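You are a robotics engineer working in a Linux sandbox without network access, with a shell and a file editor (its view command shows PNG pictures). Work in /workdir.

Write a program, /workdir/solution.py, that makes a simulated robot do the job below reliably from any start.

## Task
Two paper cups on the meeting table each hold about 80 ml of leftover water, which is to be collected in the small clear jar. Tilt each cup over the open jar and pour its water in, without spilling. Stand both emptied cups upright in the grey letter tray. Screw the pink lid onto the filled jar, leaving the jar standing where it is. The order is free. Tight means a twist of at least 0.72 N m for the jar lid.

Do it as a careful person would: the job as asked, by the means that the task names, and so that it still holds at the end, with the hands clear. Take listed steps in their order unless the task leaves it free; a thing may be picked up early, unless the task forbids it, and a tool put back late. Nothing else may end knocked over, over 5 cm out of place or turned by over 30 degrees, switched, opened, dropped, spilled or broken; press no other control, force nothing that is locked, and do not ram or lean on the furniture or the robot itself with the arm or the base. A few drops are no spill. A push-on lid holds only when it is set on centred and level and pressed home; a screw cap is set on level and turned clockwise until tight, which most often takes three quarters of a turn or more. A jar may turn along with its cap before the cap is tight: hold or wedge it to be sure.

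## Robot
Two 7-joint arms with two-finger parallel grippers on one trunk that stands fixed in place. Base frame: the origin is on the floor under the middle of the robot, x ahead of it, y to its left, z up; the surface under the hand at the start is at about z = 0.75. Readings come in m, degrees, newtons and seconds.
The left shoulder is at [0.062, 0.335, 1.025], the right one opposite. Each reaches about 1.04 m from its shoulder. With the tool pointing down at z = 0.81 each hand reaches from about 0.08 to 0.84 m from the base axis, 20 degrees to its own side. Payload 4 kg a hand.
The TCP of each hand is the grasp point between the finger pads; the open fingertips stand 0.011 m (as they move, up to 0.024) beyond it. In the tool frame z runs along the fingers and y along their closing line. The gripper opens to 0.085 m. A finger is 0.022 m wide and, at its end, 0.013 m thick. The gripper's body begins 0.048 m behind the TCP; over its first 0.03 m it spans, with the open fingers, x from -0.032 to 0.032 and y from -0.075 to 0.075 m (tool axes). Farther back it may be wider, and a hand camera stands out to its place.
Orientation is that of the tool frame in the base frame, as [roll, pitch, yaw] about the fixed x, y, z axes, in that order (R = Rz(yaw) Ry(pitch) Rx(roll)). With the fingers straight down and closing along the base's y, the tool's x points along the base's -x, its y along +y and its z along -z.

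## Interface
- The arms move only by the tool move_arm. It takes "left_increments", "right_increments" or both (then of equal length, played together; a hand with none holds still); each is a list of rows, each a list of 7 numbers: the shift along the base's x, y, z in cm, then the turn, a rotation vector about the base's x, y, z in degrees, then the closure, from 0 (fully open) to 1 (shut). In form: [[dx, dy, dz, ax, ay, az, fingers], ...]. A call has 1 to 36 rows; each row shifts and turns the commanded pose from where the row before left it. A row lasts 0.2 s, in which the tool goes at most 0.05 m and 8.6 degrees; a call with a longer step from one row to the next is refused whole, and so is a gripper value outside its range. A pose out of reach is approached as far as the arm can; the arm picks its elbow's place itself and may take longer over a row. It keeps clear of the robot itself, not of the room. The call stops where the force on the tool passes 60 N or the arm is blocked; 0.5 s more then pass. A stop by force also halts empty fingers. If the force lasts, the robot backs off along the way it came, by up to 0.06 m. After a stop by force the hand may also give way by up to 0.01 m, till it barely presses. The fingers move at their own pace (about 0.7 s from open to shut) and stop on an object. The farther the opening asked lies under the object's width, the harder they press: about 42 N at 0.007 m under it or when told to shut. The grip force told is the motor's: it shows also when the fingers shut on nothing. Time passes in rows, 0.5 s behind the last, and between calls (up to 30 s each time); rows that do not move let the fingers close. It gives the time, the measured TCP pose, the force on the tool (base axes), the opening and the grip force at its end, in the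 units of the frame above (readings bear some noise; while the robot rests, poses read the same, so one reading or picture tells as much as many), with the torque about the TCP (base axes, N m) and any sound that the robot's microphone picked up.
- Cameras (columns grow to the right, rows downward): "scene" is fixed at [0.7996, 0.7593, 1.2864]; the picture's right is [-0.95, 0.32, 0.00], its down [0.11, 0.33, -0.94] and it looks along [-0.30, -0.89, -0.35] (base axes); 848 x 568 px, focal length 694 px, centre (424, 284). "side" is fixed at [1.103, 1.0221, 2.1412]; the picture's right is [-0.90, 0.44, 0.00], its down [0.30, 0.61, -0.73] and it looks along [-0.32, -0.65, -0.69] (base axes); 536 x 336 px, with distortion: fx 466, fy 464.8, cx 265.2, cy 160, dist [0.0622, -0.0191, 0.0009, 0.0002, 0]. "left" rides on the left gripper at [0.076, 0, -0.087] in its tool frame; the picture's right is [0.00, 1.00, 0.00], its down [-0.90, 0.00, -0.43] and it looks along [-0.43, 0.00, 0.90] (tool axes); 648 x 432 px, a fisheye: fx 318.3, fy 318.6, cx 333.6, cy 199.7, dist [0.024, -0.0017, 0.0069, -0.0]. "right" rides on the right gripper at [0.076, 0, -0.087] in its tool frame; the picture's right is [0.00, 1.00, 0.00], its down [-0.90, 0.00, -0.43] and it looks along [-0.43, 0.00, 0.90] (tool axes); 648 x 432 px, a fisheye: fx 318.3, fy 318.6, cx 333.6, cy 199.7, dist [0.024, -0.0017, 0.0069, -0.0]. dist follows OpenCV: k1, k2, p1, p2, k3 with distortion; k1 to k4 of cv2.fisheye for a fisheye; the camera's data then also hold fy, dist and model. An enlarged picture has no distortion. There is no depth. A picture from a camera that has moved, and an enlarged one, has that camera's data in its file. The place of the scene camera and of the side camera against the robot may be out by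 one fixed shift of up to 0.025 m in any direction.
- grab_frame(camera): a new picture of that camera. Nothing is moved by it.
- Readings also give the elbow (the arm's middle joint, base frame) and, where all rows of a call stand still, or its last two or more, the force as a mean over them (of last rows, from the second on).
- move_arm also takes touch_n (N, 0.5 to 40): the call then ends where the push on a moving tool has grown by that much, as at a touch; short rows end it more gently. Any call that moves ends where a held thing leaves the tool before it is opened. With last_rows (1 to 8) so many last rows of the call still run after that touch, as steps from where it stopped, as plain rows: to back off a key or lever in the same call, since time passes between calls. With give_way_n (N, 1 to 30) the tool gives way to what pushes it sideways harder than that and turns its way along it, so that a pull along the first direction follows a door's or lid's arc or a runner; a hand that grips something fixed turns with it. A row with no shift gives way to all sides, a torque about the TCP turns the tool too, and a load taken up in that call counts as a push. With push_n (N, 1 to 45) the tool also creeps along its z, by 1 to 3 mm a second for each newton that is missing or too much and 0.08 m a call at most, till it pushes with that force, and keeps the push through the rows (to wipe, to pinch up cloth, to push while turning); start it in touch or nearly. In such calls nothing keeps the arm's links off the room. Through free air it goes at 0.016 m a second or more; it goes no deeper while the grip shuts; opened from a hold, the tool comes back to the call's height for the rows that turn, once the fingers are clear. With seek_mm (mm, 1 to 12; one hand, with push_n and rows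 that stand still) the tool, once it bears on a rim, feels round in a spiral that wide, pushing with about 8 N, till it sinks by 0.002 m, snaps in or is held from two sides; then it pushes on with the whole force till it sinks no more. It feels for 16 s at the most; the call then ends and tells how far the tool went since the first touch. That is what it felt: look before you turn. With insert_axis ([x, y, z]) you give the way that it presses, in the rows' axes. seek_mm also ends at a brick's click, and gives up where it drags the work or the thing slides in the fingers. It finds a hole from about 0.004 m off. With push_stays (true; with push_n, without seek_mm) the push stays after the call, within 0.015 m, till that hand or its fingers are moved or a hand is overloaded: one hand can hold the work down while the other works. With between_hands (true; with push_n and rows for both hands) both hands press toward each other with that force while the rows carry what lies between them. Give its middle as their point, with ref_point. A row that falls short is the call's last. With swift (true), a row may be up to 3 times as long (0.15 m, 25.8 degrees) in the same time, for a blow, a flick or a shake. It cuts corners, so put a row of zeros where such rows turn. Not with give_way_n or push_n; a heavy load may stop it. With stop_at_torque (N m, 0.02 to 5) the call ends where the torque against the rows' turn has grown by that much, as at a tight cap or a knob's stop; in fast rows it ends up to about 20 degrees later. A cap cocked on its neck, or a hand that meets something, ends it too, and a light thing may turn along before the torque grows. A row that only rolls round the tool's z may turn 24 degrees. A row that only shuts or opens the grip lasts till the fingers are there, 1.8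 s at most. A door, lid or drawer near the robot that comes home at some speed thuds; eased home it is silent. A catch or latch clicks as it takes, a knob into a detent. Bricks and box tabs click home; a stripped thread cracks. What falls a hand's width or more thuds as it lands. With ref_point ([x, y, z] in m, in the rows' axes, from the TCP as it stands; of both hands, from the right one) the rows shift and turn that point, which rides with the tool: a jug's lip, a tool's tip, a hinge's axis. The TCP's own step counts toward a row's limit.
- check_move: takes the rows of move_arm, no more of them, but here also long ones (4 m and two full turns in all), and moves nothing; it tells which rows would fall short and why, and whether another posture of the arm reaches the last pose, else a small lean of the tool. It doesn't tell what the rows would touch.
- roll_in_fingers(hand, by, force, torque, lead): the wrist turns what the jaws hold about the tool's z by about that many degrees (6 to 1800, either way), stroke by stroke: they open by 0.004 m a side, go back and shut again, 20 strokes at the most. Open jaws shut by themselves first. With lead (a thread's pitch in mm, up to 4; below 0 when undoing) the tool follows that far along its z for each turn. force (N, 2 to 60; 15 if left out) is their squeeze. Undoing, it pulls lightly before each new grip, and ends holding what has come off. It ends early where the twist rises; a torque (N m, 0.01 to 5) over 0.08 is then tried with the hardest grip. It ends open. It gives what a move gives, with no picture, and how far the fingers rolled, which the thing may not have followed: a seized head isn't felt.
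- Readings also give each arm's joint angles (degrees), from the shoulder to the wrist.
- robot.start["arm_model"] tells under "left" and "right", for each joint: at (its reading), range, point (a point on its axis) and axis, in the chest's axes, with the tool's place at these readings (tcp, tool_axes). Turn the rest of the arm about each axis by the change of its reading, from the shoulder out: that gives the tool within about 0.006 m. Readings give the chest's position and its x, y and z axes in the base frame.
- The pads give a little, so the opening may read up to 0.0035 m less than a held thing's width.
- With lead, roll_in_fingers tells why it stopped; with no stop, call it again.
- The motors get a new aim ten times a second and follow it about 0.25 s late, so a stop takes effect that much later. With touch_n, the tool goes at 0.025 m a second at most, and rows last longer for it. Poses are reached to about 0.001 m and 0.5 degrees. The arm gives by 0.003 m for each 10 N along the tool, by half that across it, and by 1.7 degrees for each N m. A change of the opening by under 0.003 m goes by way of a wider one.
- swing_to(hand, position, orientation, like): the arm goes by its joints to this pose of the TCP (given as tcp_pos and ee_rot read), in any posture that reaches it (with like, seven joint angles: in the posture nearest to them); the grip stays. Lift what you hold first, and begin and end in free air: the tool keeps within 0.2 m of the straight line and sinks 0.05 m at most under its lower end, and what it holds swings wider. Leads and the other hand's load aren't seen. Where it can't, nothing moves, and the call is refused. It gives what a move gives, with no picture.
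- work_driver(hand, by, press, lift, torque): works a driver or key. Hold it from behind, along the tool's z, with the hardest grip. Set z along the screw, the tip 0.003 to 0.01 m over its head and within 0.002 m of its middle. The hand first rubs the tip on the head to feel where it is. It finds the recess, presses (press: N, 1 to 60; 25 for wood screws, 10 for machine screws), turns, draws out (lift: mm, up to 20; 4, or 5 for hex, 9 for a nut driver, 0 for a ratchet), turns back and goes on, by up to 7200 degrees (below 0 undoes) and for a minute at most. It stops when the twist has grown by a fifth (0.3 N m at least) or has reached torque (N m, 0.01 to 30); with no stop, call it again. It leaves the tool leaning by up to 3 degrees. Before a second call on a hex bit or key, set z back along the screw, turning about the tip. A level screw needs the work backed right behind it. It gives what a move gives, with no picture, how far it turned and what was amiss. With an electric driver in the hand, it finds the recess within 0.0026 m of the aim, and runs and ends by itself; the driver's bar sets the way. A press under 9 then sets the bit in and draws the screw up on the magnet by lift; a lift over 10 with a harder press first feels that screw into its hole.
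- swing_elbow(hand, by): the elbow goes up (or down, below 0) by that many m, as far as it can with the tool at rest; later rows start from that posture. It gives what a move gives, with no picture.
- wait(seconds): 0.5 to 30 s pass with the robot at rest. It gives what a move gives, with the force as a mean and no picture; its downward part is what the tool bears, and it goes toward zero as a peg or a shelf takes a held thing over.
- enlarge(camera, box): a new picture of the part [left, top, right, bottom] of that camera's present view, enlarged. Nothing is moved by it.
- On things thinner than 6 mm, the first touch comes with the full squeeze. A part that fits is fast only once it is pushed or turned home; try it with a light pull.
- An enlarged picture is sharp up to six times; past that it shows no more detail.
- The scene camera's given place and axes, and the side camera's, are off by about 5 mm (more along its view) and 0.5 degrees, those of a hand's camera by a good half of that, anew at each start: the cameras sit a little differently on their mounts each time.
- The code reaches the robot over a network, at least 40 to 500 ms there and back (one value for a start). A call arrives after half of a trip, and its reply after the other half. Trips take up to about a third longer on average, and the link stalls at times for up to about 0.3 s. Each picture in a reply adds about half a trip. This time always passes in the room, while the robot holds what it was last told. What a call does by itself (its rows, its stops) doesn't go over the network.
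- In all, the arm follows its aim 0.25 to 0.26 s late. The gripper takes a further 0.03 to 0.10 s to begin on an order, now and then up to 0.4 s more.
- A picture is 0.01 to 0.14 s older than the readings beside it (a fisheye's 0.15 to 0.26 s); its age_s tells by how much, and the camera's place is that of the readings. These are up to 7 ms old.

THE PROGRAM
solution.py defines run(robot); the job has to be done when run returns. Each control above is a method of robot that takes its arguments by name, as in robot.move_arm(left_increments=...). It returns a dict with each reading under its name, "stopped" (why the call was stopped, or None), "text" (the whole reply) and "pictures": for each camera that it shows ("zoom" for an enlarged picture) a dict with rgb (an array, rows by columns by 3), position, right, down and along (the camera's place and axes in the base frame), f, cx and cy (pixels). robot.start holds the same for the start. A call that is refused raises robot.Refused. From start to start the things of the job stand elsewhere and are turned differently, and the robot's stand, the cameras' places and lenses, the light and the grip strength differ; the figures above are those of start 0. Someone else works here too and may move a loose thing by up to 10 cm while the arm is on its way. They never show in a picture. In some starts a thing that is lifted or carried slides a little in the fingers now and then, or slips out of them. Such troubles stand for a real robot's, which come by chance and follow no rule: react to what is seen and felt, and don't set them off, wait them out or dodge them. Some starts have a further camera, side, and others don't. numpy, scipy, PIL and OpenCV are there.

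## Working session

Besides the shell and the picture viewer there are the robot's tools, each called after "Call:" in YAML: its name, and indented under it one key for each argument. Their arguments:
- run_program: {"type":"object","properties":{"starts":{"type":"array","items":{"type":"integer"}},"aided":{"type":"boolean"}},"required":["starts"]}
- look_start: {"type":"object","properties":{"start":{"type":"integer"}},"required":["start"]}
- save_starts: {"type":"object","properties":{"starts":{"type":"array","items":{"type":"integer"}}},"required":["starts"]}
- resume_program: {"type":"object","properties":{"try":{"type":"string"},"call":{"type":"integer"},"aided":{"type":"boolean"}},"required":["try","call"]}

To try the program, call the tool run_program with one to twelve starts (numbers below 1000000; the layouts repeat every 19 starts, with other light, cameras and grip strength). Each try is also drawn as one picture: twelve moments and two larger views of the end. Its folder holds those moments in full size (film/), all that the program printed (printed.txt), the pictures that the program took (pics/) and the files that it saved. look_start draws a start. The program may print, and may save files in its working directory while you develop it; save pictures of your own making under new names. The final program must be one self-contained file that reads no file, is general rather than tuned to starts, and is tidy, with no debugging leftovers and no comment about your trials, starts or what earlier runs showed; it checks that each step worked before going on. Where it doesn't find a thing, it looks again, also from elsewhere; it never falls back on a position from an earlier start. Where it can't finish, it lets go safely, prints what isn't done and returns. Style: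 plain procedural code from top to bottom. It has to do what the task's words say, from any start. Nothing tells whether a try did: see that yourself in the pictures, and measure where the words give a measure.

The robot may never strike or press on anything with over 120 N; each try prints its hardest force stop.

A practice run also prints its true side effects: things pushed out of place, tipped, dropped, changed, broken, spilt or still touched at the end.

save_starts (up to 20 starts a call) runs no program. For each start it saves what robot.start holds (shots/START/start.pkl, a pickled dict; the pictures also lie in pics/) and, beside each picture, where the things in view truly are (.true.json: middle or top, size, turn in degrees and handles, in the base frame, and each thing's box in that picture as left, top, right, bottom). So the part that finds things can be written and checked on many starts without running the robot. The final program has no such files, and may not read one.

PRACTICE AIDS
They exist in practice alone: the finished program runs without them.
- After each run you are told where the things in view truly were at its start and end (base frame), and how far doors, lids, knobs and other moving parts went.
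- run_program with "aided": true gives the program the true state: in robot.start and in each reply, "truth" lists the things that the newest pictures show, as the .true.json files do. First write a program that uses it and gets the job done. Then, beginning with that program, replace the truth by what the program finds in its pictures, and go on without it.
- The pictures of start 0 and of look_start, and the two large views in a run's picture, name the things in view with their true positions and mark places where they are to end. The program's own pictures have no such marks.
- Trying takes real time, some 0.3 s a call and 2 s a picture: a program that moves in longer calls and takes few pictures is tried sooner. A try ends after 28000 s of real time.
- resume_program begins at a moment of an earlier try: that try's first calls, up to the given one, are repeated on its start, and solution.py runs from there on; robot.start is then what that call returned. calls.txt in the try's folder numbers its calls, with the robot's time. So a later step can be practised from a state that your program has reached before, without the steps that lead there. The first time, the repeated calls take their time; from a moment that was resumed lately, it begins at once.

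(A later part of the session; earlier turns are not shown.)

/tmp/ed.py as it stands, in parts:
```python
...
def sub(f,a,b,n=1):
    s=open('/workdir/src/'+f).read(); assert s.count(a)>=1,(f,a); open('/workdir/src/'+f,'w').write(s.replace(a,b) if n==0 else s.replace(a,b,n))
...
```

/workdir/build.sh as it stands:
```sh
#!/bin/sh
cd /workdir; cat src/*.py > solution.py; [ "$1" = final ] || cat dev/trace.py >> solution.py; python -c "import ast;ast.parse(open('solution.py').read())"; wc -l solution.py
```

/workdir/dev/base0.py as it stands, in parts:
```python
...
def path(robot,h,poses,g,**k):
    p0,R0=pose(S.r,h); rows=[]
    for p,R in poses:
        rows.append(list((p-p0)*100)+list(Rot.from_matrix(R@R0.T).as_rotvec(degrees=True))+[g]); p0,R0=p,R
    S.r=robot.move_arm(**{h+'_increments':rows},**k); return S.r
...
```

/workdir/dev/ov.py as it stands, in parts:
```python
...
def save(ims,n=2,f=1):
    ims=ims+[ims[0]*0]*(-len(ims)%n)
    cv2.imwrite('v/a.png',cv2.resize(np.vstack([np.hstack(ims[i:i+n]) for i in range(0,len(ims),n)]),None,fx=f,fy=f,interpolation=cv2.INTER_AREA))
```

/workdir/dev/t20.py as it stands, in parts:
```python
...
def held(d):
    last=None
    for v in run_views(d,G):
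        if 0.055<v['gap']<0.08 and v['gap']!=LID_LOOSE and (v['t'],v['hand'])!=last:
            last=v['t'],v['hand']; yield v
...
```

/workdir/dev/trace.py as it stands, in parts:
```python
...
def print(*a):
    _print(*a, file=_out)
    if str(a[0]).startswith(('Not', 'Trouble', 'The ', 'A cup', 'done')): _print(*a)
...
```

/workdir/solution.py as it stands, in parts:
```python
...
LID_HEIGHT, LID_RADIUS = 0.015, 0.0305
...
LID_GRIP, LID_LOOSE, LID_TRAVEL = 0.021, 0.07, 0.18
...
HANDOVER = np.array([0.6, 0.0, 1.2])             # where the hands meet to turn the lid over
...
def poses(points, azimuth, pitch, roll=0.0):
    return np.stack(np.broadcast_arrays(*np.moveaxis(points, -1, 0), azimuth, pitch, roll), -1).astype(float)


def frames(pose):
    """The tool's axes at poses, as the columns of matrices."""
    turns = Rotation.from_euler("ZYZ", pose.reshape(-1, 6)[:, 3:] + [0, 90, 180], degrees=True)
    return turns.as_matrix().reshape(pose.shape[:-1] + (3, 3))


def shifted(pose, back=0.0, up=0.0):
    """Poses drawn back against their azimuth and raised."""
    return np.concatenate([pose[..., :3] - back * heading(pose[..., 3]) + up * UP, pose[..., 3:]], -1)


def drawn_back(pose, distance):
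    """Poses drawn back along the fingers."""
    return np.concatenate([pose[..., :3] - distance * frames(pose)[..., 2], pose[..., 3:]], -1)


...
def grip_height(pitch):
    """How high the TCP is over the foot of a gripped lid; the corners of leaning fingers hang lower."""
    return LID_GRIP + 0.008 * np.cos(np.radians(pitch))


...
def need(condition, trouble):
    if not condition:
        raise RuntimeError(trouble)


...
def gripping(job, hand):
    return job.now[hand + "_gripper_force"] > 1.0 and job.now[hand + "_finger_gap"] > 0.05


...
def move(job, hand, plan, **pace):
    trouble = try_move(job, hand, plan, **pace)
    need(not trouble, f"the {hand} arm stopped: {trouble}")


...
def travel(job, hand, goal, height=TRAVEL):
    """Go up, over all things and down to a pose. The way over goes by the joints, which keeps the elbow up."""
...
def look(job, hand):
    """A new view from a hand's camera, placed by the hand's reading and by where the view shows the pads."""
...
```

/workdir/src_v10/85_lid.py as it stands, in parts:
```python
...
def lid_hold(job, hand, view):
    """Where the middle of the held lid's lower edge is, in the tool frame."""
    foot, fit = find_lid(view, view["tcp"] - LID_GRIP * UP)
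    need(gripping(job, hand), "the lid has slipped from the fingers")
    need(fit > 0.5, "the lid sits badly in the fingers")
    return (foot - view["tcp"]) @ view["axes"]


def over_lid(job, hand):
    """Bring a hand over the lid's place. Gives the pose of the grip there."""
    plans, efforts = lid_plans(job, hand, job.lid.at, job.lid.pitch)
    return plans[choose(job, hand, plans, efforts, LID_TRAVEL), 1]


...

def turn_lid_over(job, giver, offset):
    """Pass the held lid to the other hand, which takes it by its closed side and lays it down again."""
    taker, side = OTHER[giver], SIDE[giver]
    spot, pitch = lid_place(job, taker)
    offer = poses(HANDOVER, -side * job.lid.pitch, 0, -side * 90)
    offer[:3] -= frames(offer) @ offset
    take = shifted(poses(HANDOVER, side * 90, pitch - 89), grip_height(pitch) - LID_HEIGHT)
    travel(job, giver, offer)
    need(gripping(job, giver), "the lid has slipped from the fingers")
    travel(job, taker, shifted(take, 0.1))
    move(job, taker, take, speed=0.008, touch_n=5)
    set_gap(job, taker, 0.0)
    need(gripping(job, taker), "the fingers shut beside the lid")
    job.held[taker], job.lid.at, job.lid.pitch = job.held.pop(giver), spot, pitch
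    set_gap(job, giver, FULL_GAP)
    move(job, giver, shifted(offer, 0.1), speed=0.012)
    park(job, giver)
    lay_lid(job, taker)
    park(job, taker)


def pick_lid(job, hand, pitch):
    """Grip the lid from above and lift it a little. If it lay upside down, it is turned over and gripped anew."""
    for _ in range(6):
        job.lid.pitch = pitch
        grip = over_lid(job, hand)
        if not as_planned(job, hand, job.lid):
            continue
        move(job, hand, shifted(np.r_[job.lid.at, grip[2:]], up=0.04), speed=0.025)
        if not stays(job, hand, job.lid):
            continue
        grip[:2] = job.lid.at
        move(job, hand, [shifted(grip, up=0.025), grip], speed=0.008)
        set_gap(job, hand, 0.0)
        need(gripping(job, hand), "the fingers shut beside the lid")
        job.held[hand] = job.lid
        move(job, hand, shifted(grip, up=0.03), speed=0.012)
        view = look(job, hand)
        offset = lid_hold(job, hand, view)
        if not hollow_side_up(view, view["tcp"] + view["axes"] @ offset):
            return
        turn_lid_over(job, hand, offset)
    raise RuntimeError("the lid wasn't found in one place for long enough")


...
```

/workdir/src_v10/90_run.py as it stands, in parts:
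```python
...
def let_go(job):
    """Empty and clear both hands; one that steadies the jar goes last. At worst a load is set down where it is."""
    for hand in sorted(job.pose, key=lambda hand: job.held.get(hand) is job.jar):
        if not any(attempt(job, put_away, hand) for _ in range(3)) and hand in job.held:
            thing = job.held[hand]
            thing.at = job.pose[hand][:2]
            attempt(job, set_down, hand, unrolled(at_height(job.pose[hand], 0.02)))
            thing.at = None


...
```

```bash
cd /workdir && grep -n "^def withdraw" -A24 src/*.py | cut -d- -f3- ; grep -n "^def find_lid" -A22 src/*.py | cut -d- -f3-; grep -n "^def cup_hold" -A32 src/*.py | cut -d- -f3-; ls runs/049_start13/film runs/049_start13/pics | head -60
```

```text
src/80_cups.py:33:def withdraw(job, hand):
    """Open the fingers, draw them back from a cup or jar that stands between them, and go up."""
    pose, steep = job.pose[hand], job.pose[hand][4] > 60
    job.held.pop(hand, None)
    set_gap(job, hand, LID_LOOSE if steep else FULL_GAP)
    if not steep and pose[2] < TABLE + CUP_HEIGHT + 0.015 and not pose[5]:
        for thing in round_things(job, [job.lid]):
            if length(thing.at - pose[:2]) < 0.05:
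                leave(job, hand, thing)
    move(job, hand, raised(job.pose[hand], LID_TRAVEL if steep else TRAVEL), speed=0.02)
    if steep:
        set_gap(job, hand, FULL_GAP)


def set_down(job, hand, lowest):
    """Lower what a hand holds toward a pose until it touches, and let it go."""
    try_move(job, hand, lowest, speed=0.0015, touch_n=1.5)
    withdraw(job, hand)


# ---------------------------------------------------------------- the cups

def cup_hold(job, hand):
    """How the cup sits in the fingers: the middle of its rim and its axis, in the tool frame.

src/40_find.py:165:def find_lid(view, guess):
    """The middle of a level lid's lower edge, near a guess, and the fit."""
    near = guess + grid(*[np.linspace(-0.016, 0.016, 9)] * 2, np.linspace(-0.012, 0.028, 11))
    return climb(lambda feet, width: lid_fit(view, feet, width), near, [0.004] * 3, 0.003, rounds=8)


def hollow_side_up(view, foot):
    """Whether a lid shows a rim that is brighter than the wall inside it."""
    rings = [arc(foot + LID_HEIGHT * UP, radius, 0, 0, 350, 36) for radius in np.linspace(0.02, 0.032, 25)]
    light = sample(view["light"], project(view, np.array(rings)))
    return np.median((light - np.minimum.accumulate(light))[10:].max(0)) > 0.32
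src/80_cups.py:55:def cup_hold(job, hand):
    """How the cup sits in the fingers: the middle of its rim and its axis, in the tool frame.

    The cup tapers, so the grip goes slack where it has ridden up, and is then tightened.
    """
    expected = job.held[hand].hold
    for _ in range(4):
        force = job.now[hand + "_gripper_force"]
        hold, fit = find_held_cup(look(job, hand), expected, min(CUP_GIVE * force, CUP_SQUEEZE))
        if force > CUP_SLACK or fit < 0.4:
            break
        set_gap(job, hand, job.gap[hand] - 0.0032)
    need(gripping(job, hand), "the cup has slipped from the fingers")
    return hold if fit > 0.25 else expected


def slid(hold, before, most):
    """Whether the rim or the foot of a held cup is more than so far from where it was."""
    shift, turn = hold - before
    return max(length(shift), length(shift - CUP_HEIGHT * turn)) > most


def pour_hold(job, hand):
    """How the cup sits in the fingers, which for pouring must be well away from its lip."""
    hold = cup_hold(job, hand)
    need(not slid(hold, upright_hold(), 0.018), "the cup has slid in the fingers")
    return hold


def pinch_cup(job, hand, cup, hold):
    """Close the fingers lightly on a cup, which should then sit in them so."""
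    for gap in CUP_GAP - np.array([0, 0.0015, 0.003, 0.0045]):
        set_gap(job, hand, gap)
runs/049_start13/film:
00_0s.png
01_25s.png
02_52s.png
03_75s.png
04_93s.png
05_111s.png
06_144s.png
07_174s.png
08_210s.png
09_250s.png
10_312s.png
11_358s.png

runs/049_start13/pics:
000_left.json
000_left.png
000_right.json
000_right.png
000_scene.json
000_scene.png
000_side.json
000_side.png
001_left.json
001_left.png
002_right.json
002_right.png
012_left.json
012_left.png
018_right.json
018_right.png
020_left.json
020_left.png
022_right.json
022_right.png
025_left.json
025_left.png
027_right.json
027_right.png
038_left.json
038_left.png
039_right.json
039_right.png
042_left.json
042_left.png
047_left.json
047_left.png
122_left.json
122_left.png
123_right.json
123_right.png
130_left.json
130_left.png
131_right.json
131_right.png
133_left.json
133_left.png
137_left.json
137_left.png
146_right.json
```

```bash
cd /workdir && python3 - <<'E'
from PIL import Image
a=[Image.open(f'runs/049_start13/film/{n}') for n in ('04_93s.png','05_111s.png','06_144s.png','07_174s.png')]
print(a[0].size)
w,h=a[0].size
s=Image.new('RGB',(2*w,2*h))
for i,x in enumerate(a): s.paste(x,((i%2)*w,(i//2)*h))
s.thumbnail((1500,1000)); s.save('v/a.png')
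E
```

```text
(640, 400)
```

View /workdir/v/a.png

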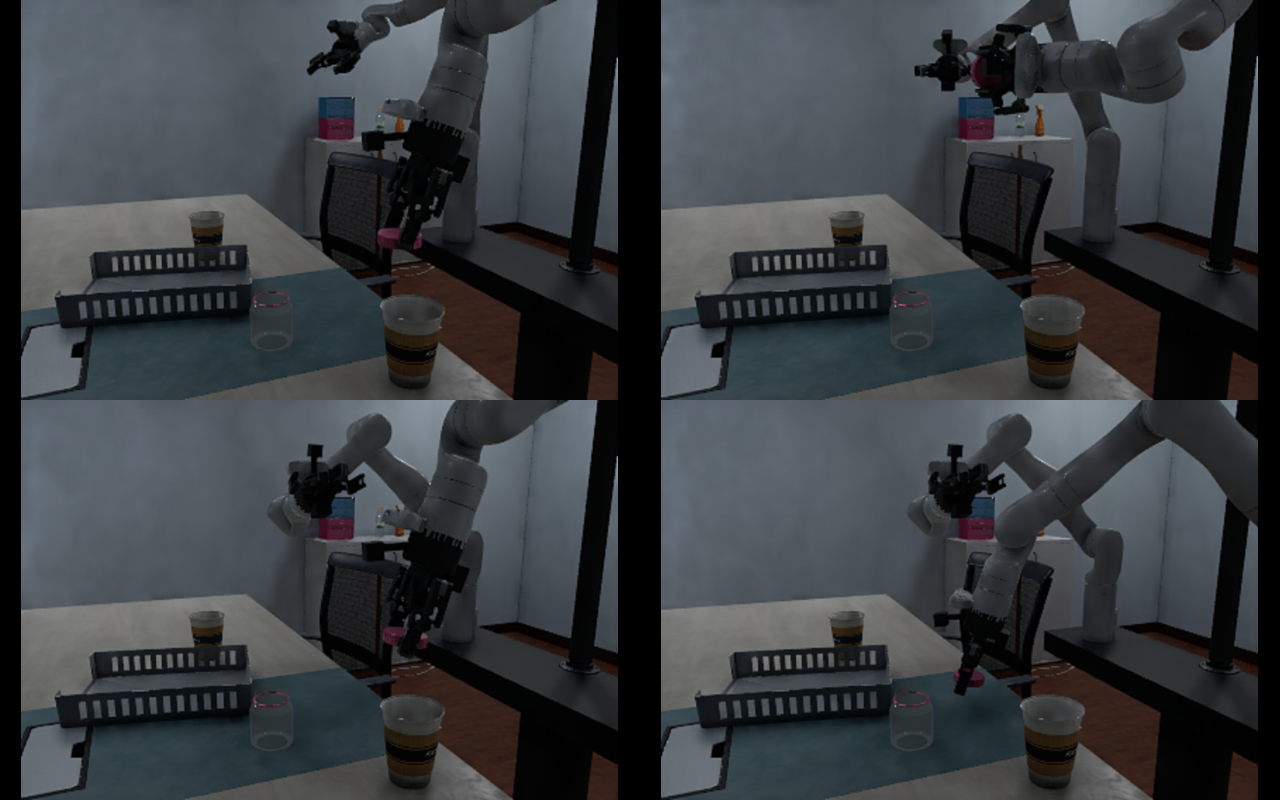

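```bash
cd /workdir && sed -n 1,75p src/20_pics.py; grep -n "^def look(" -A22 src/70_look.py | cut -d- -f2-; grep -n "^def lid_fit" -A18 src/40_find.py | cut -d- -f2-; grep -n "^def grip_height" -A6 src/*.py | cut -d- -f3-
```

```text
# ---------------------------------------------------------------- pictures

def with_features(picture):
    """The picture with maps of how bright, rough, pink, tan and tray-grey each pixel is."""
    r, g, b = cv2.split(cv2.GaussianBlur(picture["rgb"].astype(np.float32), (0, 0), 0.6))
    total = r + g + b + 30
    light = np.log(total)
    bright = light > np.percentile(light, 70)
    red, blue = (hue - np.median(hue[bright]) for hue in ((r - g) / total, (b - g) / total))
    rough = np.tanh(cv2.GaussianBlur(np.abs(light - cv2.GaussianBlur(light, (0, 0), 2)), (0, 0), 1.5) / 0.03)
    return dict(picture, light=light, rough=rough, colour=cv2.merge([light, 5 * red, 5 * blue]),
                pink=np.minimum(red, 2 * blue), tan=np.minimum(red - blue, -3 * blue),
                grey=np.exp(-((red + 0.018) ** 2 + (blue - 0.03) ** 2) / 0.022 ** 2))


def project(view, points):
    """Pixels of base-frame points in a fisheye view."""
    axes = np.array([view["right"], view["down"], view["along"]])
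    x, y, z = np.moveaxis((points - view["position"]) @ axes.T, -1, 0)
    r = np.hypot(x, y) + 1e-9
    angle = np.arctan2(r, z)
    scale = angle * np.polyval([*view["dist"][::-1], 1], angle * angle) / r
    return np.stack([view["f"] * x * scale + view["cx"], view["fy"] * y * scale + view["cy"]], -1)


def sample(image, pixels):
    """The image's values at these pixels, NaN outside it."""
    flat = pixels.reshape(-1, 2).astype(np.float32)
    padded = np.pad(flat, ((0, -len(flat) % 1024), (0, 0))).reshape(-1, 1024, 2)
    values = cv2.remap(image, padded, None, cv2.INTER_LINEAR, borderValue=(np.nan,) * 4)
    return values.reshape(-1, *image.shape[2:])[:len(flat)].reshape(pixels.shape[:-1] + image.shape[2:])


def across(view, feature, curve, width):
    """A feature left of, on and right of curves (..., n, 3), about this many metres to either side."""
    reach = np.clip(width * view["f"] / length(curve[..., 0, :] - view["position"]).mean(), 1, 16)
    image = cv2.GaussianBlur(view[feature], (0, 0), 0.4 * reach)
    pixels = project(view, curve)
    left = unit(np.gradient(pixels, axis=-2))[..., ::-1] * [reach, -reach]
    return sample(image, pixels + left), sample(image, pixels), sample(image, pixels - left)


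def steps(view, feature, curve, width, full):
    """For each point of a curve, from -1 to 1, how much higher a feature is on its left."""
    left, _, right = across(view, feature, curve, width)
    return np.nan_to_num(np.tanh((left - right) / full))


def edges(view, curve, width, full):
    """For each point of a curve, from 0 to 1, how much the colour changes across it."""
    left, middle, right = across(view, "colour", curve, width)
    change = length(left - middle) + length(right - middle)
    return np.nan_to_num(np.tanh(change / full))


def ridges(view, feature, curve, width, full):
    """For each point of a curve, from 0 to 1, how much higher a feature is there than on both sides."""
    left, middle, right = across(view, feature, curve, width)
    return np.nan_to_num(np.tanh((middle - np.maximum(left, right)) / full)).clip(0)


def climb(score, tried, step, width, rounds=6):
    """The best of the tried rows, bettered on ever finer grids with ever sharper edges. Gives its score too."""
    offsets = grid(*[np.arange(-2, 3)] * len(step)) * step
    for i in range(rounds):
        best = tried[score(tried, width * 0.7 ** i).argmax()]
        tried = best + offsets * 0.55 ** (i + 1)
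    return best, score(best[None], width * 0.5)[0]
13:def look(job, hand):
    """A new view from a hand's camera, placed by the hand's reading and by where the view shows the pads."""
    view = with_features(job.robot.grab_frame(camera=hand)["pictures"][hand])
    if job.gap[hand] == FULL_GAP and job.mount[hand][1] < 0.55:
        job.mount[hand] = max(job.mount[hand], camera_place(view), key=lambda found: found[1])
    tcp, axes = measured(job, hand)
    view.update(tcp=tcp, axes=axes, position=tcp + axes @ job.mount[hand][0])
    if among(job.held.get(hand), job.cups):
        cv2.fillConvexPoly(view["grey"], held_outline(job, hand, view, [0]), np.nan)
    if among(job.held.get(OTHER[hand]), job.cups):
        cv2.fillConvexPoly(view["tan"], held_outline(job, OTHER[hand], view, [0, CUP_HEIGHT]), 0)
    return view


def unclaimed(job, thing, spots):
    """The spots at which no other cup is known to stand."""
    for other in round_things(job, [thing, job.jar, job.lid]):
        spots = spots[length(spots - other.at) > 0.06]
    return spots


def search_table(job, thing, views, besides=()):
    """Where on the whole table, besides some places, the views show a thing best, and the fit."""
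25:def lid_fit(view, feet, width):
    """A level pink disc, whose outline is its lower edge where the side faces the camera, else its upper one."""
    low = arc(feet, LID_RADIUS, 0, 0, 350, 36)
    facing = ((low - feet[:, None]) * (view["position"] - low)).sum(-1) > 0
    lower, upper = steps(view, "pink", np.stack([low, low + LID_HEIGHT * UP]), width, 0.1)
    return np.where(facing, lower, upper).mean(1)


def capped_fit(view, feet, width):
    """The jar with the lid on it."""
    return lid_fit(view, feet + (LID_SEATED - 0.002) * UP, width)


def tray_fit(view, trays, width):
    """A grey box with only a low lip in its front, for rows of x, y, yaw.

    The outside of a wall may take on the table's colour, so the grey ends at either edge of a wall that faces us.
    """
    low, high = (line(corners[:, [1, 2, 3, 5]], corners[:, [2, 3, 4, 0]], 14)[:, :, 1:-1]
src/50_plan.py:279:def grip_height(pitch):
    """How high the TCP is over the foot of a gripped lid; the corners of leaning fingers hang lower."""
    return LID_GRIP + 0.008 * np.cos(np.radians(pitch))


def lid_plans(job, hand, spot, pitch):
    """Plans to come down on the lid at a spot, and their efforts."""
```

```bash
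cd /workdir && python3 - <<'E'
import sys
sys.path[:0]=['dev']
from ed import *
sub('85_lid.py','''def over_lid(job, hand):''','''def levelled(view, pitch):
    """A view turned about the TCP until the hand has this pitch, so that a lid gripped at that pitch lies level."""
    axes = frames(poses(np.zeros(3), 0, pitch))
    turn = axes @ view["axes"].T
    return dict(view, axes=axes, position=view["tcp"] + turn @ (view["position"] - view["tcp"]),
                **{name: turn @ view[name] for name in ("right", "down", "along")})


def over_lid(job, hand):''')
sub('85_lid.py','''def turn_lid_over(job, giver, offset):''','''def turn_lid_over(job, giver):''')
sub('85_lid.py','''    offer[:3] -= frames(offer) @ offset
    take = shifted(poses(HANDOVER, side * 90, pitch - 89), grip_height(pitch) - LID_HEIGHT)
    travel(job, giver, offer)
    need(gripping(job, giver), "the lid has slipped from the fingers")
''','''    take = shifted(poses(HANDOVER, side * 90, pitch - 89), grip_height(pitch) - LID_HEIGHT)
    travel(job, giver, drawn_back(offer, LID_GRIP))
    offer[:3] -= frames(offer) @ lid_hold(job, giver, levelled(look(job, giver), job.lid.pitch))
    move(job, giver, offer)
''')
sub('85_lid.py','''        turn_lid_over(job, hand, offset)''','''        turn_lid_over(job, hand)''')
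sub('90_run.py','''    """Empty and clear both hands; one that steadies the jar goes last. At worst a load is set down where it is."""
    for hand in sorted(job.pose, key=lambda hand: job.held.get(hand) is job.jar):''','''    """Clear both hands: an empty one first, one that steadies the jar last. At worst a load is set down where it is."""
    for hand in sorted(job.pose, key=lambda hand: (hand in job.held) + (job.held.get(hand) is job.jar)):''')
E
grep -n "^def turn_lid_over" -A22 src/85_lid.py; awk 'length>120' src/*.py; sed -i "s/^_wrap('lid_hold'.*/_wrap('lid_hold', lambda job, a, r: print(job.now['t'], 'lid hold', (frames(poses(np.zeros(3), 0, job.lid.pitch)) @ r * 1e3).round(1), 'fit', _lf[0]))\n_lf = [0]\n_fl = find_lid\ndef find_lid(*a):\n    r = _fl(*a); _lf[0] = round(r[1], 2); return r/" dev/trace.py; ./build.sh && cat dev/chaos2.py >> solution.py
```

```text
35:def turn_lid_over(job, giver):
36-    """Pass the held lid to the other hand, which takes it by its closed side and lays it down again."""
37-    taker, side = OTHER[giver], SIDE[giver]
38-    spot, pitch = lid_place(job, taker)
39-    offer = poses(HANDOVER, -side * job.lid.pitch, 0, -side * 90)
40-    take = shifted(poses(HANDOVER, side * 90, pitch - 89), grip_height(pitch) - LID_HEIGHT)
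41-    travel(job, giver, drawn_back(offer, LID_GRIP))
42-    offer[:3] -= frames(offer) @ lid_hold(job, giver, levelled(look(job, giver), job.lid.pitch))
43-    move(job, giver, offer)
44-    travel(job, taker, shifted(take, 0.1))
45-    move(job, taker, take, speed=0.008, touch_n=5)
46-    set_gap(job, taker, 0.0)
47-    need(gripping(job, taker), "the fingers shut beside the lid")
48-    job.held[taker], job.lid.at, job.lid.pitch = job.held.pop(giver), spot, pitch
49-    set_gap(job, giver, FULL_GAP)
50-    move(job, giver, shifted(offer, 0.1), speed=0.012)
51-    park(job, giver)
52-    lay_lid(job, taker)
53-    park(job, taker)
54-
55-
56-def pick_lid(job, hand, pitch):
57-    """Grip the lid from above and lift it a little. If it lay upside down, it is turned over and gripped anew."""
1658 solution.py
```

Call:
run_program:
  starts: [13,15,5,8]

```text
start 13: the program ran to its end; ended at 474 s after 228 calls; force stops 0; side effects: none; picture: runs/050_start13/film.png
truly, at the start (base frame, m): paper cup middle [0.605, 0.272, 0.806], turned -143.0 degrees; plastic jar middle [0.763, 0.092, 0.796], turned 32.0 degrees; letter tray top [0.912, -0.177, 0.754], turned 78.0 degrees; paper cup middle [0.789, -0.401, 0.806], turned 98.0 degrees; jar lid middle [0.62, -0.05, 0.757], turned -90.0 degrees
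truly, at the end (base frame, m): paper cup middle [0.605, 0.272, 0.806], turned -143.0 degrees; plastic jar middle [0.761, 0.093, 0.796], turned 26.0 degrees; letter tray top [0.912, -0.177, 0.754], turned 78.0 degrees; paper cup middle [0.789, -0.399, 0.806], turned 98.0 degrees
truly, parts that move: cable box lid turns from 0 (shut) to 105 (open) degrees: -0 at the start, -0 to -0 on the way, -0 at the end
The hollow 0.07 False
Trouble: the lid has slipped from the fingers
The hollow 0.86 True
Trouble: the lid has slipped from the fingers
The hollow 0.12 False
The lid is tight: it took a twist of 1.21 N m after 277 degrees.
Not done: a cup isn't emptied into the jar; a cup isn't emptied into the jar; a cup hasn't been stood in the tray; a cup hasn't been stood in the tray

start 15: the program ran to its end; ended at 502 s after 228 calls; force stops 0; side effects: none; picture: runs/050_start15/film.png
truly, at the start (base frame, m): paper cup middle [0.262, 0.533, 0.806], turned -123.0 degrees; plastic jar middle [0.543, 0.362, 0.796], turned -60.0 degrees; letter tray top [0.585, 0.866, 0.754], turned -162.0 degrees; paper cup middle [0.81, 0.326, 0.806], turned -16.0 degrees; jar lid middle [0.438, 0.438, 0.757], turned -45.0 degrees
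truly, at the end (base frame, m): paper cup middle [0.262, 0.533, 0.806], turned -123.0 degrees; plastic jar middle [0.542, 0.362, 0.796], turned -61.0 degrees; letter tray top [0.585, 0.866, 0.754], turned -162.0 degrees; paper cup middle [0.81, 0.326, 0.806], turned -16.0 degrees; jar lid middle [0.542, 0.362, 0.839], turned -163.0 degrees
truly, parts that move: side chair seat turns from 0 (shut) to 360 (open) degrees: 0 at the start, 0 to 0 on the way, 0 at the end
The hollow 0.11 False
The lid was turned over
The hollow 0.85 True
The lid was turned over
The hollow 0.14 False
The lid is tight: it took a twist of 1.12 N m after 267 degrees.
Not done: a cup isn't emptied into the jar; a cup isn't emptied into the jar; a cup hasn't been stood in the tray; a cup hasn't been stood in the tray

start 5: the program ran to its end; ended at 477 s after 210 calls; force stops 0; side effects: none; picture: runs/050_start5/film.png
truly, at the start (base frame, m): paper cup middle [0.887, 0.24, 0.806], turned -132.0 degrees; plastic jar middle [0.801, -0.172, 0.796], turned 102.0 degrees; letter tray top [1.084, -0.12, 0.754], turned -74.0 degrees; paper cup middle [0.695, -0.345, 0.806], turned -6.0 degrees
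truly, at the end (base frame, m): paper cup middle [0.887, 0.24, 0.806], turned -132.0 degrees; plastic jar middle [0.801, -0.172, 0.796], turned 100.0 degrees; letter tray top [1.084, -0.12, 0.754], turned -74.0 degrees; paper cup middle [0.695, -0.345, 0.806], turned -6.0 degrees
truly, parts that move: cable box lid turns from 0 (shut) to 105 (open) degrees: -0 at the start, -0 to -0 on the way, -0 at the end
The hollow 0.06 False
The lid was turned over
The hollow 0.82 True
The lid was turned over
The hollow 0.12 False
The lid is tight: it took a twist of 1.07 N m after 266 degrees.
Not done: a cup isn't emptied into the jar; a cup isn't emptied into the jar; a cup hasn't been stood in the tray; a cup hasn't been stood in the tray

start 8: the program ran to its end; ended at 465 s after 224 calls; force stops 0; side effects: none; picture: runs/050_start8/film.png
truly, at the start (base frame, m): paper cup middle [0.604, 0.142, 0.806], turned -137.0 degrees; plastic jar middle [0.466, -0.259, 0.796], turned -59.0 degrees; letter tray top [0.907, -0.326, 0.754], turned -146.0 degrees; paper cup middle [0.411, -0.474, 0.806], turned -165.0 degrees; jar lid middle [0.37, -0.2, 0.757], turned -90.0 degrees
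truly, at the end (base frame, m): paper cup middle [0.604, 0.142, 0.806], turned -137.0 degrees; plastic jar middle [0.466, -0.255, 0.796], turned -72.0 degrees; letter tray top [0.907, -0.326, 0.754], turned -146.0 degrees; paper cup middle [0.411, -0.474, 0.806], turned -165.0 degrees; jar lid middle [0.466, -0.255, 0.839], turned 144.0 degrees
truly, parts that move: cable box lid turns from 0 (shut) to 105 (open) degrees: -0 at the start, -0 to -0 on the way, -0 at the end
The hollow 0.09 False
The lid was turned over
The hollow 0.64 True
Trouble: the right arm stopped: stopped in row 9 (right hand): the held thing left the tool; the commanded pose is now the measured one
The hollow 0.7 True
The lid was turned over
The hollow 0.06 False
The lid is tight: it took a twist of 1.17 N m after 281 degrees.
Not done: a cup isn't emptied into the jar; a cup isn't emptied into the jar; a cup hasn't been stood in the tray; a cup hasn't been stood in the tray
```

```bash
cd /workdir && ./build.sh final && for s in 13 15 5 8; do echo == $s; grep -E "lid hold|Trouble|refused|elbow|hollow|turned" runs/050_start$s/trace.txt | cut -c1-160; done
```

```text
1560 solution.py
== 13
88.3 lid hold [  0.3   0.1 -24.3] fit 0.78
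The hollow 0.07 False
Trouble: the lid has slipped from the fingers
150.9 lid hold [ -1.1   0.6 -28.8] fit 0.81
The hollow 0.86 True
174.4 lid hold [ -2.7   0.3 -29.4] fit 0.76
swing refused it found no way there; nothing moved [ 0.6  -0.11  1.2 ] [  -7.   46.   -0.   84.   82. -106.  -51.]
Trouble: the lid has slipped from the fingers
291.7 lid hold [ -1.   -0.1 -26.8] fit 0.81
The hollow 0.12 False
324.6 lid hold [ -1.7   0.1 -26.4] fit 0.84
== 15
135.8 lid hold [  0.7   0.3 -21.4] fit 0.82
The hollow 0.11 False
157.3 lid hold [ -0.4  -0.3 -23.4] fit 0.79
swing refused it found no way there; nothing moved [ 0.6  -0.11  1.2 ] [  -7.   46.   -0.   84.   82. -106.  -51.]
The lid was turned over
261.6 lid hold [ -1.9   0.3 -24.6] fit 0.89
The hollow 0.85 True
285.0 lid hold [ -2.6   0.1 -25.6] fit 0.81
swing refused it found no way there; nothing moved [ 0.6  -0.11  1.2 ] [  -7.   46.   -0.   84.   82. -106.  -51.]
The lid was turned over
389.9 lid hold [ -1.7  -0.2 -23.4] fit 0.84
The hollow 0.14 False
430.9 lid hold [ -2.4   0.3 -23.5] fit 0.69
== 5
89.6 lid hold [  0.   -0.1 -23.2] fit 0.78
The hollow 0.06 False
112.2 lid hold [ -0.1  -0.4 -24.9] fit 0.85
swing refused it found no way there; nothing moved [0.6  0.11 1.2 ] [  -7.   46.    0.   84.   82. -106.  -51.]
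The lid was turned over
216.6 lid hold [ -0.1   0.7 -27.9] fit 0.8
The hollow 0.82 True
241.8 lid hold [ -0.1  -0.5 -26.1] fit 0.87
swing refused it found no way there; nothing moved [0.6  0.11 1.2 ] [  -7.   46.    0.   84.   82. -106.  -51.]
The lid was turned over
347.5 lid hold [  1.   -0.1 -22.6] fit 0.74
The hollow 0.12 False
383.6 lid hold [  0.5   0.2 -22.9] fit 0.72
== 8
83.4 lid hold [  0.3  -0.1 -21. ] fit 0.79
The hollow 0.09 False
105.0 lid hold [-0.5  0.4 -1.1] fit 0.93
The lid was turned over
194.8 lid hold [ -2.9  -1.5 -24.2] fit 0.84
The hollow 0.64 True
Trouble: the right arm stopped: stopped in row 9 (right hand): the held thing left the tool; the commanded pose is now the measured one
243.4 lid hold [  0.9   0.1 -22.6] fit 0.87
The hollow 0.7 True
266.3 lid hold [ -1.9   0.  -24.2] fit 0.92
The lid was turned over
355.9 lid hold [ -0.5  -0.  -22.9] fit 0.85
The hollow 0.06 False
394.1 lid hold [ -0.9  -0.3 -23.8] fit 0.86
```

```bash
cd /workdir && ./build.sh final && awk 'length>120' solution.py; grep -n -i -E "trial|debug|truth|open\(|pickle|earlier|TODO|import |sleep" solution.py; grep -n "print(" solution.py; python3 - <<'E'
import ast,re,builtins
src=open('/workdir/solution.py').read()
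t=ast.parse(src)
top=[n.name for n in t.body if isinstance(n,ast.FunctionDef)]
consts=[x.id for n in t.body if isinstance(n,ast.Assign) for tg in n.targets for x in ast.walk(tg) if isinstance(x,ast.Name)]
print('dups',{n for n in top if top.count(n)>1})
print('unused',[n for n in top+consts if len(re.findall(r'\b'+n+r'\b',src))<2])
known=set(top+consts)|set(dir(builtins))|{'np','cv2','Rotation','SimpleNamespace'}
for f in t.body:
    if isinstance(f,ast.FunctionDef):
        st={x.id for x in ast.walk(f) if isinstance(x,ast.Name) and isinstance(x.ctx,ast.Store)}|{a.arg for x in ast.walk(f) if isinstance(x,ast.arguments) for a in x.args+x.kwonlyargs+[b for b in (x.vararg,x.kwarg) if b]}|{x.name for x in ast.walk(f) if isinstance(x,(ast.FunctionDef,ast.ExceptHandler)) and x.name}
        ld={x.id for x in ast.walk(f) if isinstance(x,ast.Name) and isinstance(x.ctx,ast.Load)}
        if ld-st-known: print('undefined',f.name,ld-st-known)
        un=st-ld-{'_',f.name}
        if un: print('unused local',f.name,un)
E
cp solution.py final_v4.py; cp -r src src_v11; cat src/80_cups.py
```

```text
1560 solution.py
7:from types import SimpleNamespace
9:import cv2
10:import numpy as np
11:from scipy.spatial.transform import Rotation
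743:        print("Trouble:", trouble)
1194:            print(f"A cup is poured out: it got {lost:.2f} N lighter.")
1443:    print(f"The lid is tight: it took a twist of {twist:.2f} N m after {turned:.0f} degrees.")
1560:    print("Not done: " + "; ".join(undone) if undone else "The job is done.")
dups set()
unused []


# ---------------------------------------------------------------- taking and leaving things

def reach_round(job, hand, thing):
    """Put the open fingers round a cup or the jar, looking at it from above and from close by.

    If it has moved at the close look, the hand draws back before it rises, lest a rim hang on the fingers.
    """
    for _ in range(6):
        plans, efforts = grip_plans(job, hand, thing)
        plan = plans[choose(job, hand, plans, efforts)]
        if as_planned(job, hand, thing):
            move(job, hand, plan[1], speed=0.025)
            if stays(job, hand, thing):
                grip = grip_poses(job, thing, *plan[2, 3:5])
                move(job, hand, [grip + 0.7 * (plan[1] - plan[2]), grip], speed=0.012)
                return
            try_move(job, hand, drawn_back(plan[1], 0.05), speed=0.008)
    raise RuntimeError(f"the {thing.name} wasn't found in one place for long enough")


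def leave(job, hand, thing):
    """Draw the open fingers back from a standing thing, starting low enough that a cup's rim can't hang on them."""
    pose = job.pose[hand]
    for height in floor_height(job, thing.at) + CUP_FREE - np.array([0, 0.012]):
        try_move(job, hand, at_height(pose, height), speed=0.004, touch_n=5)
        move(job, hand, shifted(job.pose[hand], 0.075, 0.035), speed=0.008)
        if thing is job.jar or track(job, thing, look(job, hand)):
            return


def withdraw(job, hand):
    """Open the fingers, draw them back from a cup or jar that stands between them, and go up."""
    pose, steep = job.pose[hand], job.pose[hand][4] > 60
    job.held.pop(hand, None)
    set_gap(job, hand, LID_LOOSE if steep else FULL_GAP)
    if not steep and pose[2] < TABLE + CUP_HEIGHT + 0.015 and not pose[5]:
        for thing in round_things(job, [job.lid]):
            if length(thing.at - pose[:2]) < 0.05:
                leave(job, hand, thing)
    move(job, hand, raised(job.pose[hand], LID_TRAVEL if steep else TRAVEL), speed=0.02)
    if steep:
        set_gap(job, hand, FULL_GAP)


def set_down(job, hand, lowest):
    """Lower what a hand holds toward a pose until it touches, and let it go."""
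    try_move(job, hand, lowest, speed=0.0015, touch_n=1.5)
    withdraw(job, hand)


# ---------------------------------------------------------------- the cups

def cup_hold(job, hand):
    """How the cup sits in the fingers: the middle of its rim and its axis, in the tool frame.

    The cup tapers, so the grip goes slack where it has ridden up, and is then tightened.
    """
    expected = job.held[hand].hold
    for _ in range(4):
        force = job.now[hand + "_gripper_force"]
        hold, fit = find_held_cup(look(job, hand), expected, min(CUP_GIVE * force, CUP_SQUEEZE))
        if force > CUP_SLACK or fit < 0.4:
            break
        set_gap(job, hand, job.gap[hand] - 0.0032)
    need(gripping(job, hand), "the cup has slipped from the fingers")
    return hold if fit > 0.25 else expected


def slid(hold, before, most):
    """Whether the rim or the foot of a held cup is more than so far from where it was."""
    shift, turn = hold - before
    return max(length(shift), length(shift - CUP_HEIGHT * turn)) > most


def pour_hold(job, hand):
    """How the cup sits in the fingers, which for pouring must be well away from its lip."""
    hold = cup_hold(job, hand)
    need(not slid(hold, upright_hold(), 0.018), "the cup has slid in the fingers")
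    return hold


def pinch_cup(job, hand, cup, hold):
    """Close the fingers lightly on a cup, which should then sit in them so."""
    for gap in CUP_GAP - np.array([0, 0.0015, 0.003, 0.0045]):
        set_gap(job, hand, gap)
        if job.now[hand + "_gripper_force"] > CUP_FIRM:
            break
    need(gripping(job, hand), "the fingers shut beside the cup")
    job.held[hand], cup.hold, cup.stood = cup, hold, False


def pick_cup(job, hand, cup):
    """Grip a cup and lift it a little. If a full one slides in the fingers, it is set down and gripped anew."""
    for _ in range(4):
        reach_round(job, hand, cup)
        grip = job.pose[hand]
        pinch_cup(job, hand, cup, upright_hold(grip[4]))
        try_move(job, hand, shifted(grip, up=0.025), speed=0.008)
        if gripping(job, hand) and not (cup.full and slid(cup_hold(job, hand), cup.hold, 0.012)):
            return
        set_down(job, hand, shifted(grip, up=-0.02))
    raise RuntimeError("the cup keeps sliding in the fingers")


def weight(job, hand):
    job.now = job.robot.wait(seconds=2.0)
    return -job.now[hand + "_mean force"][2]


def tilt_cup(job, hand, azimuth, side):
    """Tilt the cup over the jar's mouth until it is past level, and back. Gives the weight that it lost."""
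    before = weight(job, hand)
    if not stays(job, hand, job.jar):
        return None
    move(job, hand, pour_poses(job.jar.at, azimuth, side, pour_hold(job, hand))[1:3], speed=0.01, spin=4)
    path = pour_poses(job.jar.at, azimuth, side, pour_hold(job, hand))
    trouble = try_move(job, hand, path[2:], speed=0.005, spin=2.2)
    job.now = job.robot.wait(seconds=2.5)
    move(job, hand, path[side * path[:, 5] < side * job.pose[hand][5] + 1][:0:-1], spin=4)
    need(not trouble, f"the {hand} arm stopped while pouring: {trouble}")
    return before - weight(job, hand)


def pour(job, hand, cup):
    """Empty the held cup into the jar. If it hasn't got clearly lighter, it is tilted once more."""
    tilts = 0
    for _ in range(6):
        plans, efforts = pour_plans(job, hand, cup, pour_hold(job, hand))
        plan = plans[choose(job, hand, plans, efforts)]
        azimuth, side, hold = plan[1, 3], np.sign(plan[1, 5]), pour_hold(job, hand)
        move(job, hand, plan[1], spin=5)
        if as_planned(job, hand, job.jar):
            move(job, hand, pour_poses(job.jar.at, azimuth, side, hold)[1], speed=0.02)
            lost = tilt_cup(job, hand, azimuth, side)
            tilts += lost is not None
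            cup.full = lost is None or lost < 0.35 and tilts < 2
        move(job, hand, plan[1::-1])
        if not cup.full:
            print(f"A cup is poured out: it got {lost:.2f} N lighter.")
            return
    raise RuntimeError("the cup couldn't be brought over the jar")


def stand_cup(job, hand, cup, near=None):
    """Stand the held cup in the tray, or else on the table near a point, and see that it stands."""
    bumps = []
    for play in np.linspace(0.008, 0.036, 8):
        hold = cup_hold(job, hand)
        if near is None:
            plans, efforts, spots = tray_plans(job, hand, cup, hold)
            efforts += room_for_next(job, cup, spots)
        else:
            plans, efforts, spots = table_plans(job, hand, cup, hold, near)
        efforts += sum(5 * np.exp(-length((plans[:, 2] - bump) * [1, 1, 0, 0.002, 0.002, 0]) / 0.04) for bump in bumps)
        best = choose(job, hand, plans, efforts)
        spot, azimuth, lean = spots[best], plans[best, 2, 3], plans[best, 2, 4] - upright_pitch(hold)
        if not as_planned(job, hand):
            continue
        move(job, hand, shifted(plans[best, 1], up=TRAY_WALL - 0.01), speed=0.025)
        latest = cup_hold(job, hand)
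        stand = stand_poses(spot, azimuth, lean, latest)
        if slid(latest, hold, play) or clearance(job, hand_balls(stand, FULL_GAP), [cup]) < -0.002:
            continue
        if try_move(job, hand, [hover_poses(stand), shifted(stand, up=0.008)], speed=0.005, spin=2.5, touch_n=3):
            bumps.append(plans[best, 2])
            continue
        latest = cup_hold(job, hand)
        if slid(latest, hold, play):
            continue
        cup.at, cup.stood = spot[:2], True
        set_down(job, hand, shifted(stand_poses(spot, azimuth, lean, latest), up=-0.035))
        as_planned(job, hand, cup, *(other for other in job.cups if stored(job, other)))
        return
    raise RuntimeError("no free place was found for the cup")


def put_cup(job, hand, cup):
    """Stand the held cup in the tray if it is empty and the hand reaches there, else near the jar."""
    to_tray = not cup.full and np.isfinite(tray_plans(job, hand, cup, cup_hold(job, hand))[1].min())
    stand_cup(job, hand, cup, None if to_tray else job.jar.at)


def clear_cup(job, cup):
    """Take a cup as far on its way, over the jar to the tray, as one hand can."""
    locate(job, cup, job.jar, job.tray)
    hand = best_hand(job, cup)
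    cup.tries[hand] += 1
    if not job.inspected:
        inspect_tray(job, hand)
    pick_cup(job, hand, cup)
    if cup.full and np.isfinite(pour_plans(job, hand, cup, upright_hold())[1].min()):
        pour(job, hand, cup)
    put_cup(job, hand, cup)
    park(job, hand)


def reach_tipped(job, hand):
    """Put the open fingers round the tipped cup, looking at it from above and from close by."""
    for _ in range(4):
        best = choose(job, hand, *tipped_plans(job, hand))
        if tipped_stays(job, hand):
            move(job, hand, tipped_plans(job, hand)[0][best, 1], speed=0.02)
            if tipped_stays(job, hand):
                try_move(job, hand, tipped_plans(job, hand)[0][best, 1:], speed=0.005, touch_n=5)
                return
    raise RuntimeError("the tipped cup wasn't found in one place for long enough")


def lay_cup(job, hand, pitch):
    """Lay the held cup on its side, with the hand at this pitch."""
    plans, efforts = lay_plans(job, hand, pitch)
    lay = plans[choose(job, hand, plans, efforts), 1]
    move(job, hand, shifted(lay, up=0.06), speed=0.025)
    try_move(job, hand, lay, speed=0.005, touch_n=2)
    job.held.pop(hand).at = None
    set_gap(job, hand, FULL_GAP)
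    move(job, hand, drawn_back(job.pose[hand], 0.05), speed=0.008)


def recover_cup(job, cup):
    """Find a lost cup, and stand it up if it has tipped over. Where the arm can't, it first lays it nearer."""
    job.tipped.at = None
    survey(job, [cup, job.tipped], enough=any)
    if cup.at is not None:
        return
    need(job.tipped.at is not None, "a cup is nowhere to be seen")
    locate(job, job.jar, job.tray)
    hand = min(HANDS, key=lambda hand: tipped_plans(job, hand)[1].min() + cup.tries[hand])
    cup.tries[hand] += 1
    reach_tipped(job, hand)
    pinch_cup(job, hand, cup, upright_hold())
    cup.spilt, cup.full = cup.spilt or cup.full, False
    cup.at, pitch_upright = job.tipped.at[:2], job.pose[hand][4] - job.tipped.at[3]
    move(job, hand, raised(job.pose[hand]), speed=0.012)
    if pitch_upright > -10:
        put_cup(job, hand, cup)
    else:
        lay_cup(job, hand, CUP_LYING + pitch_upright)
    park(job, hand)
```

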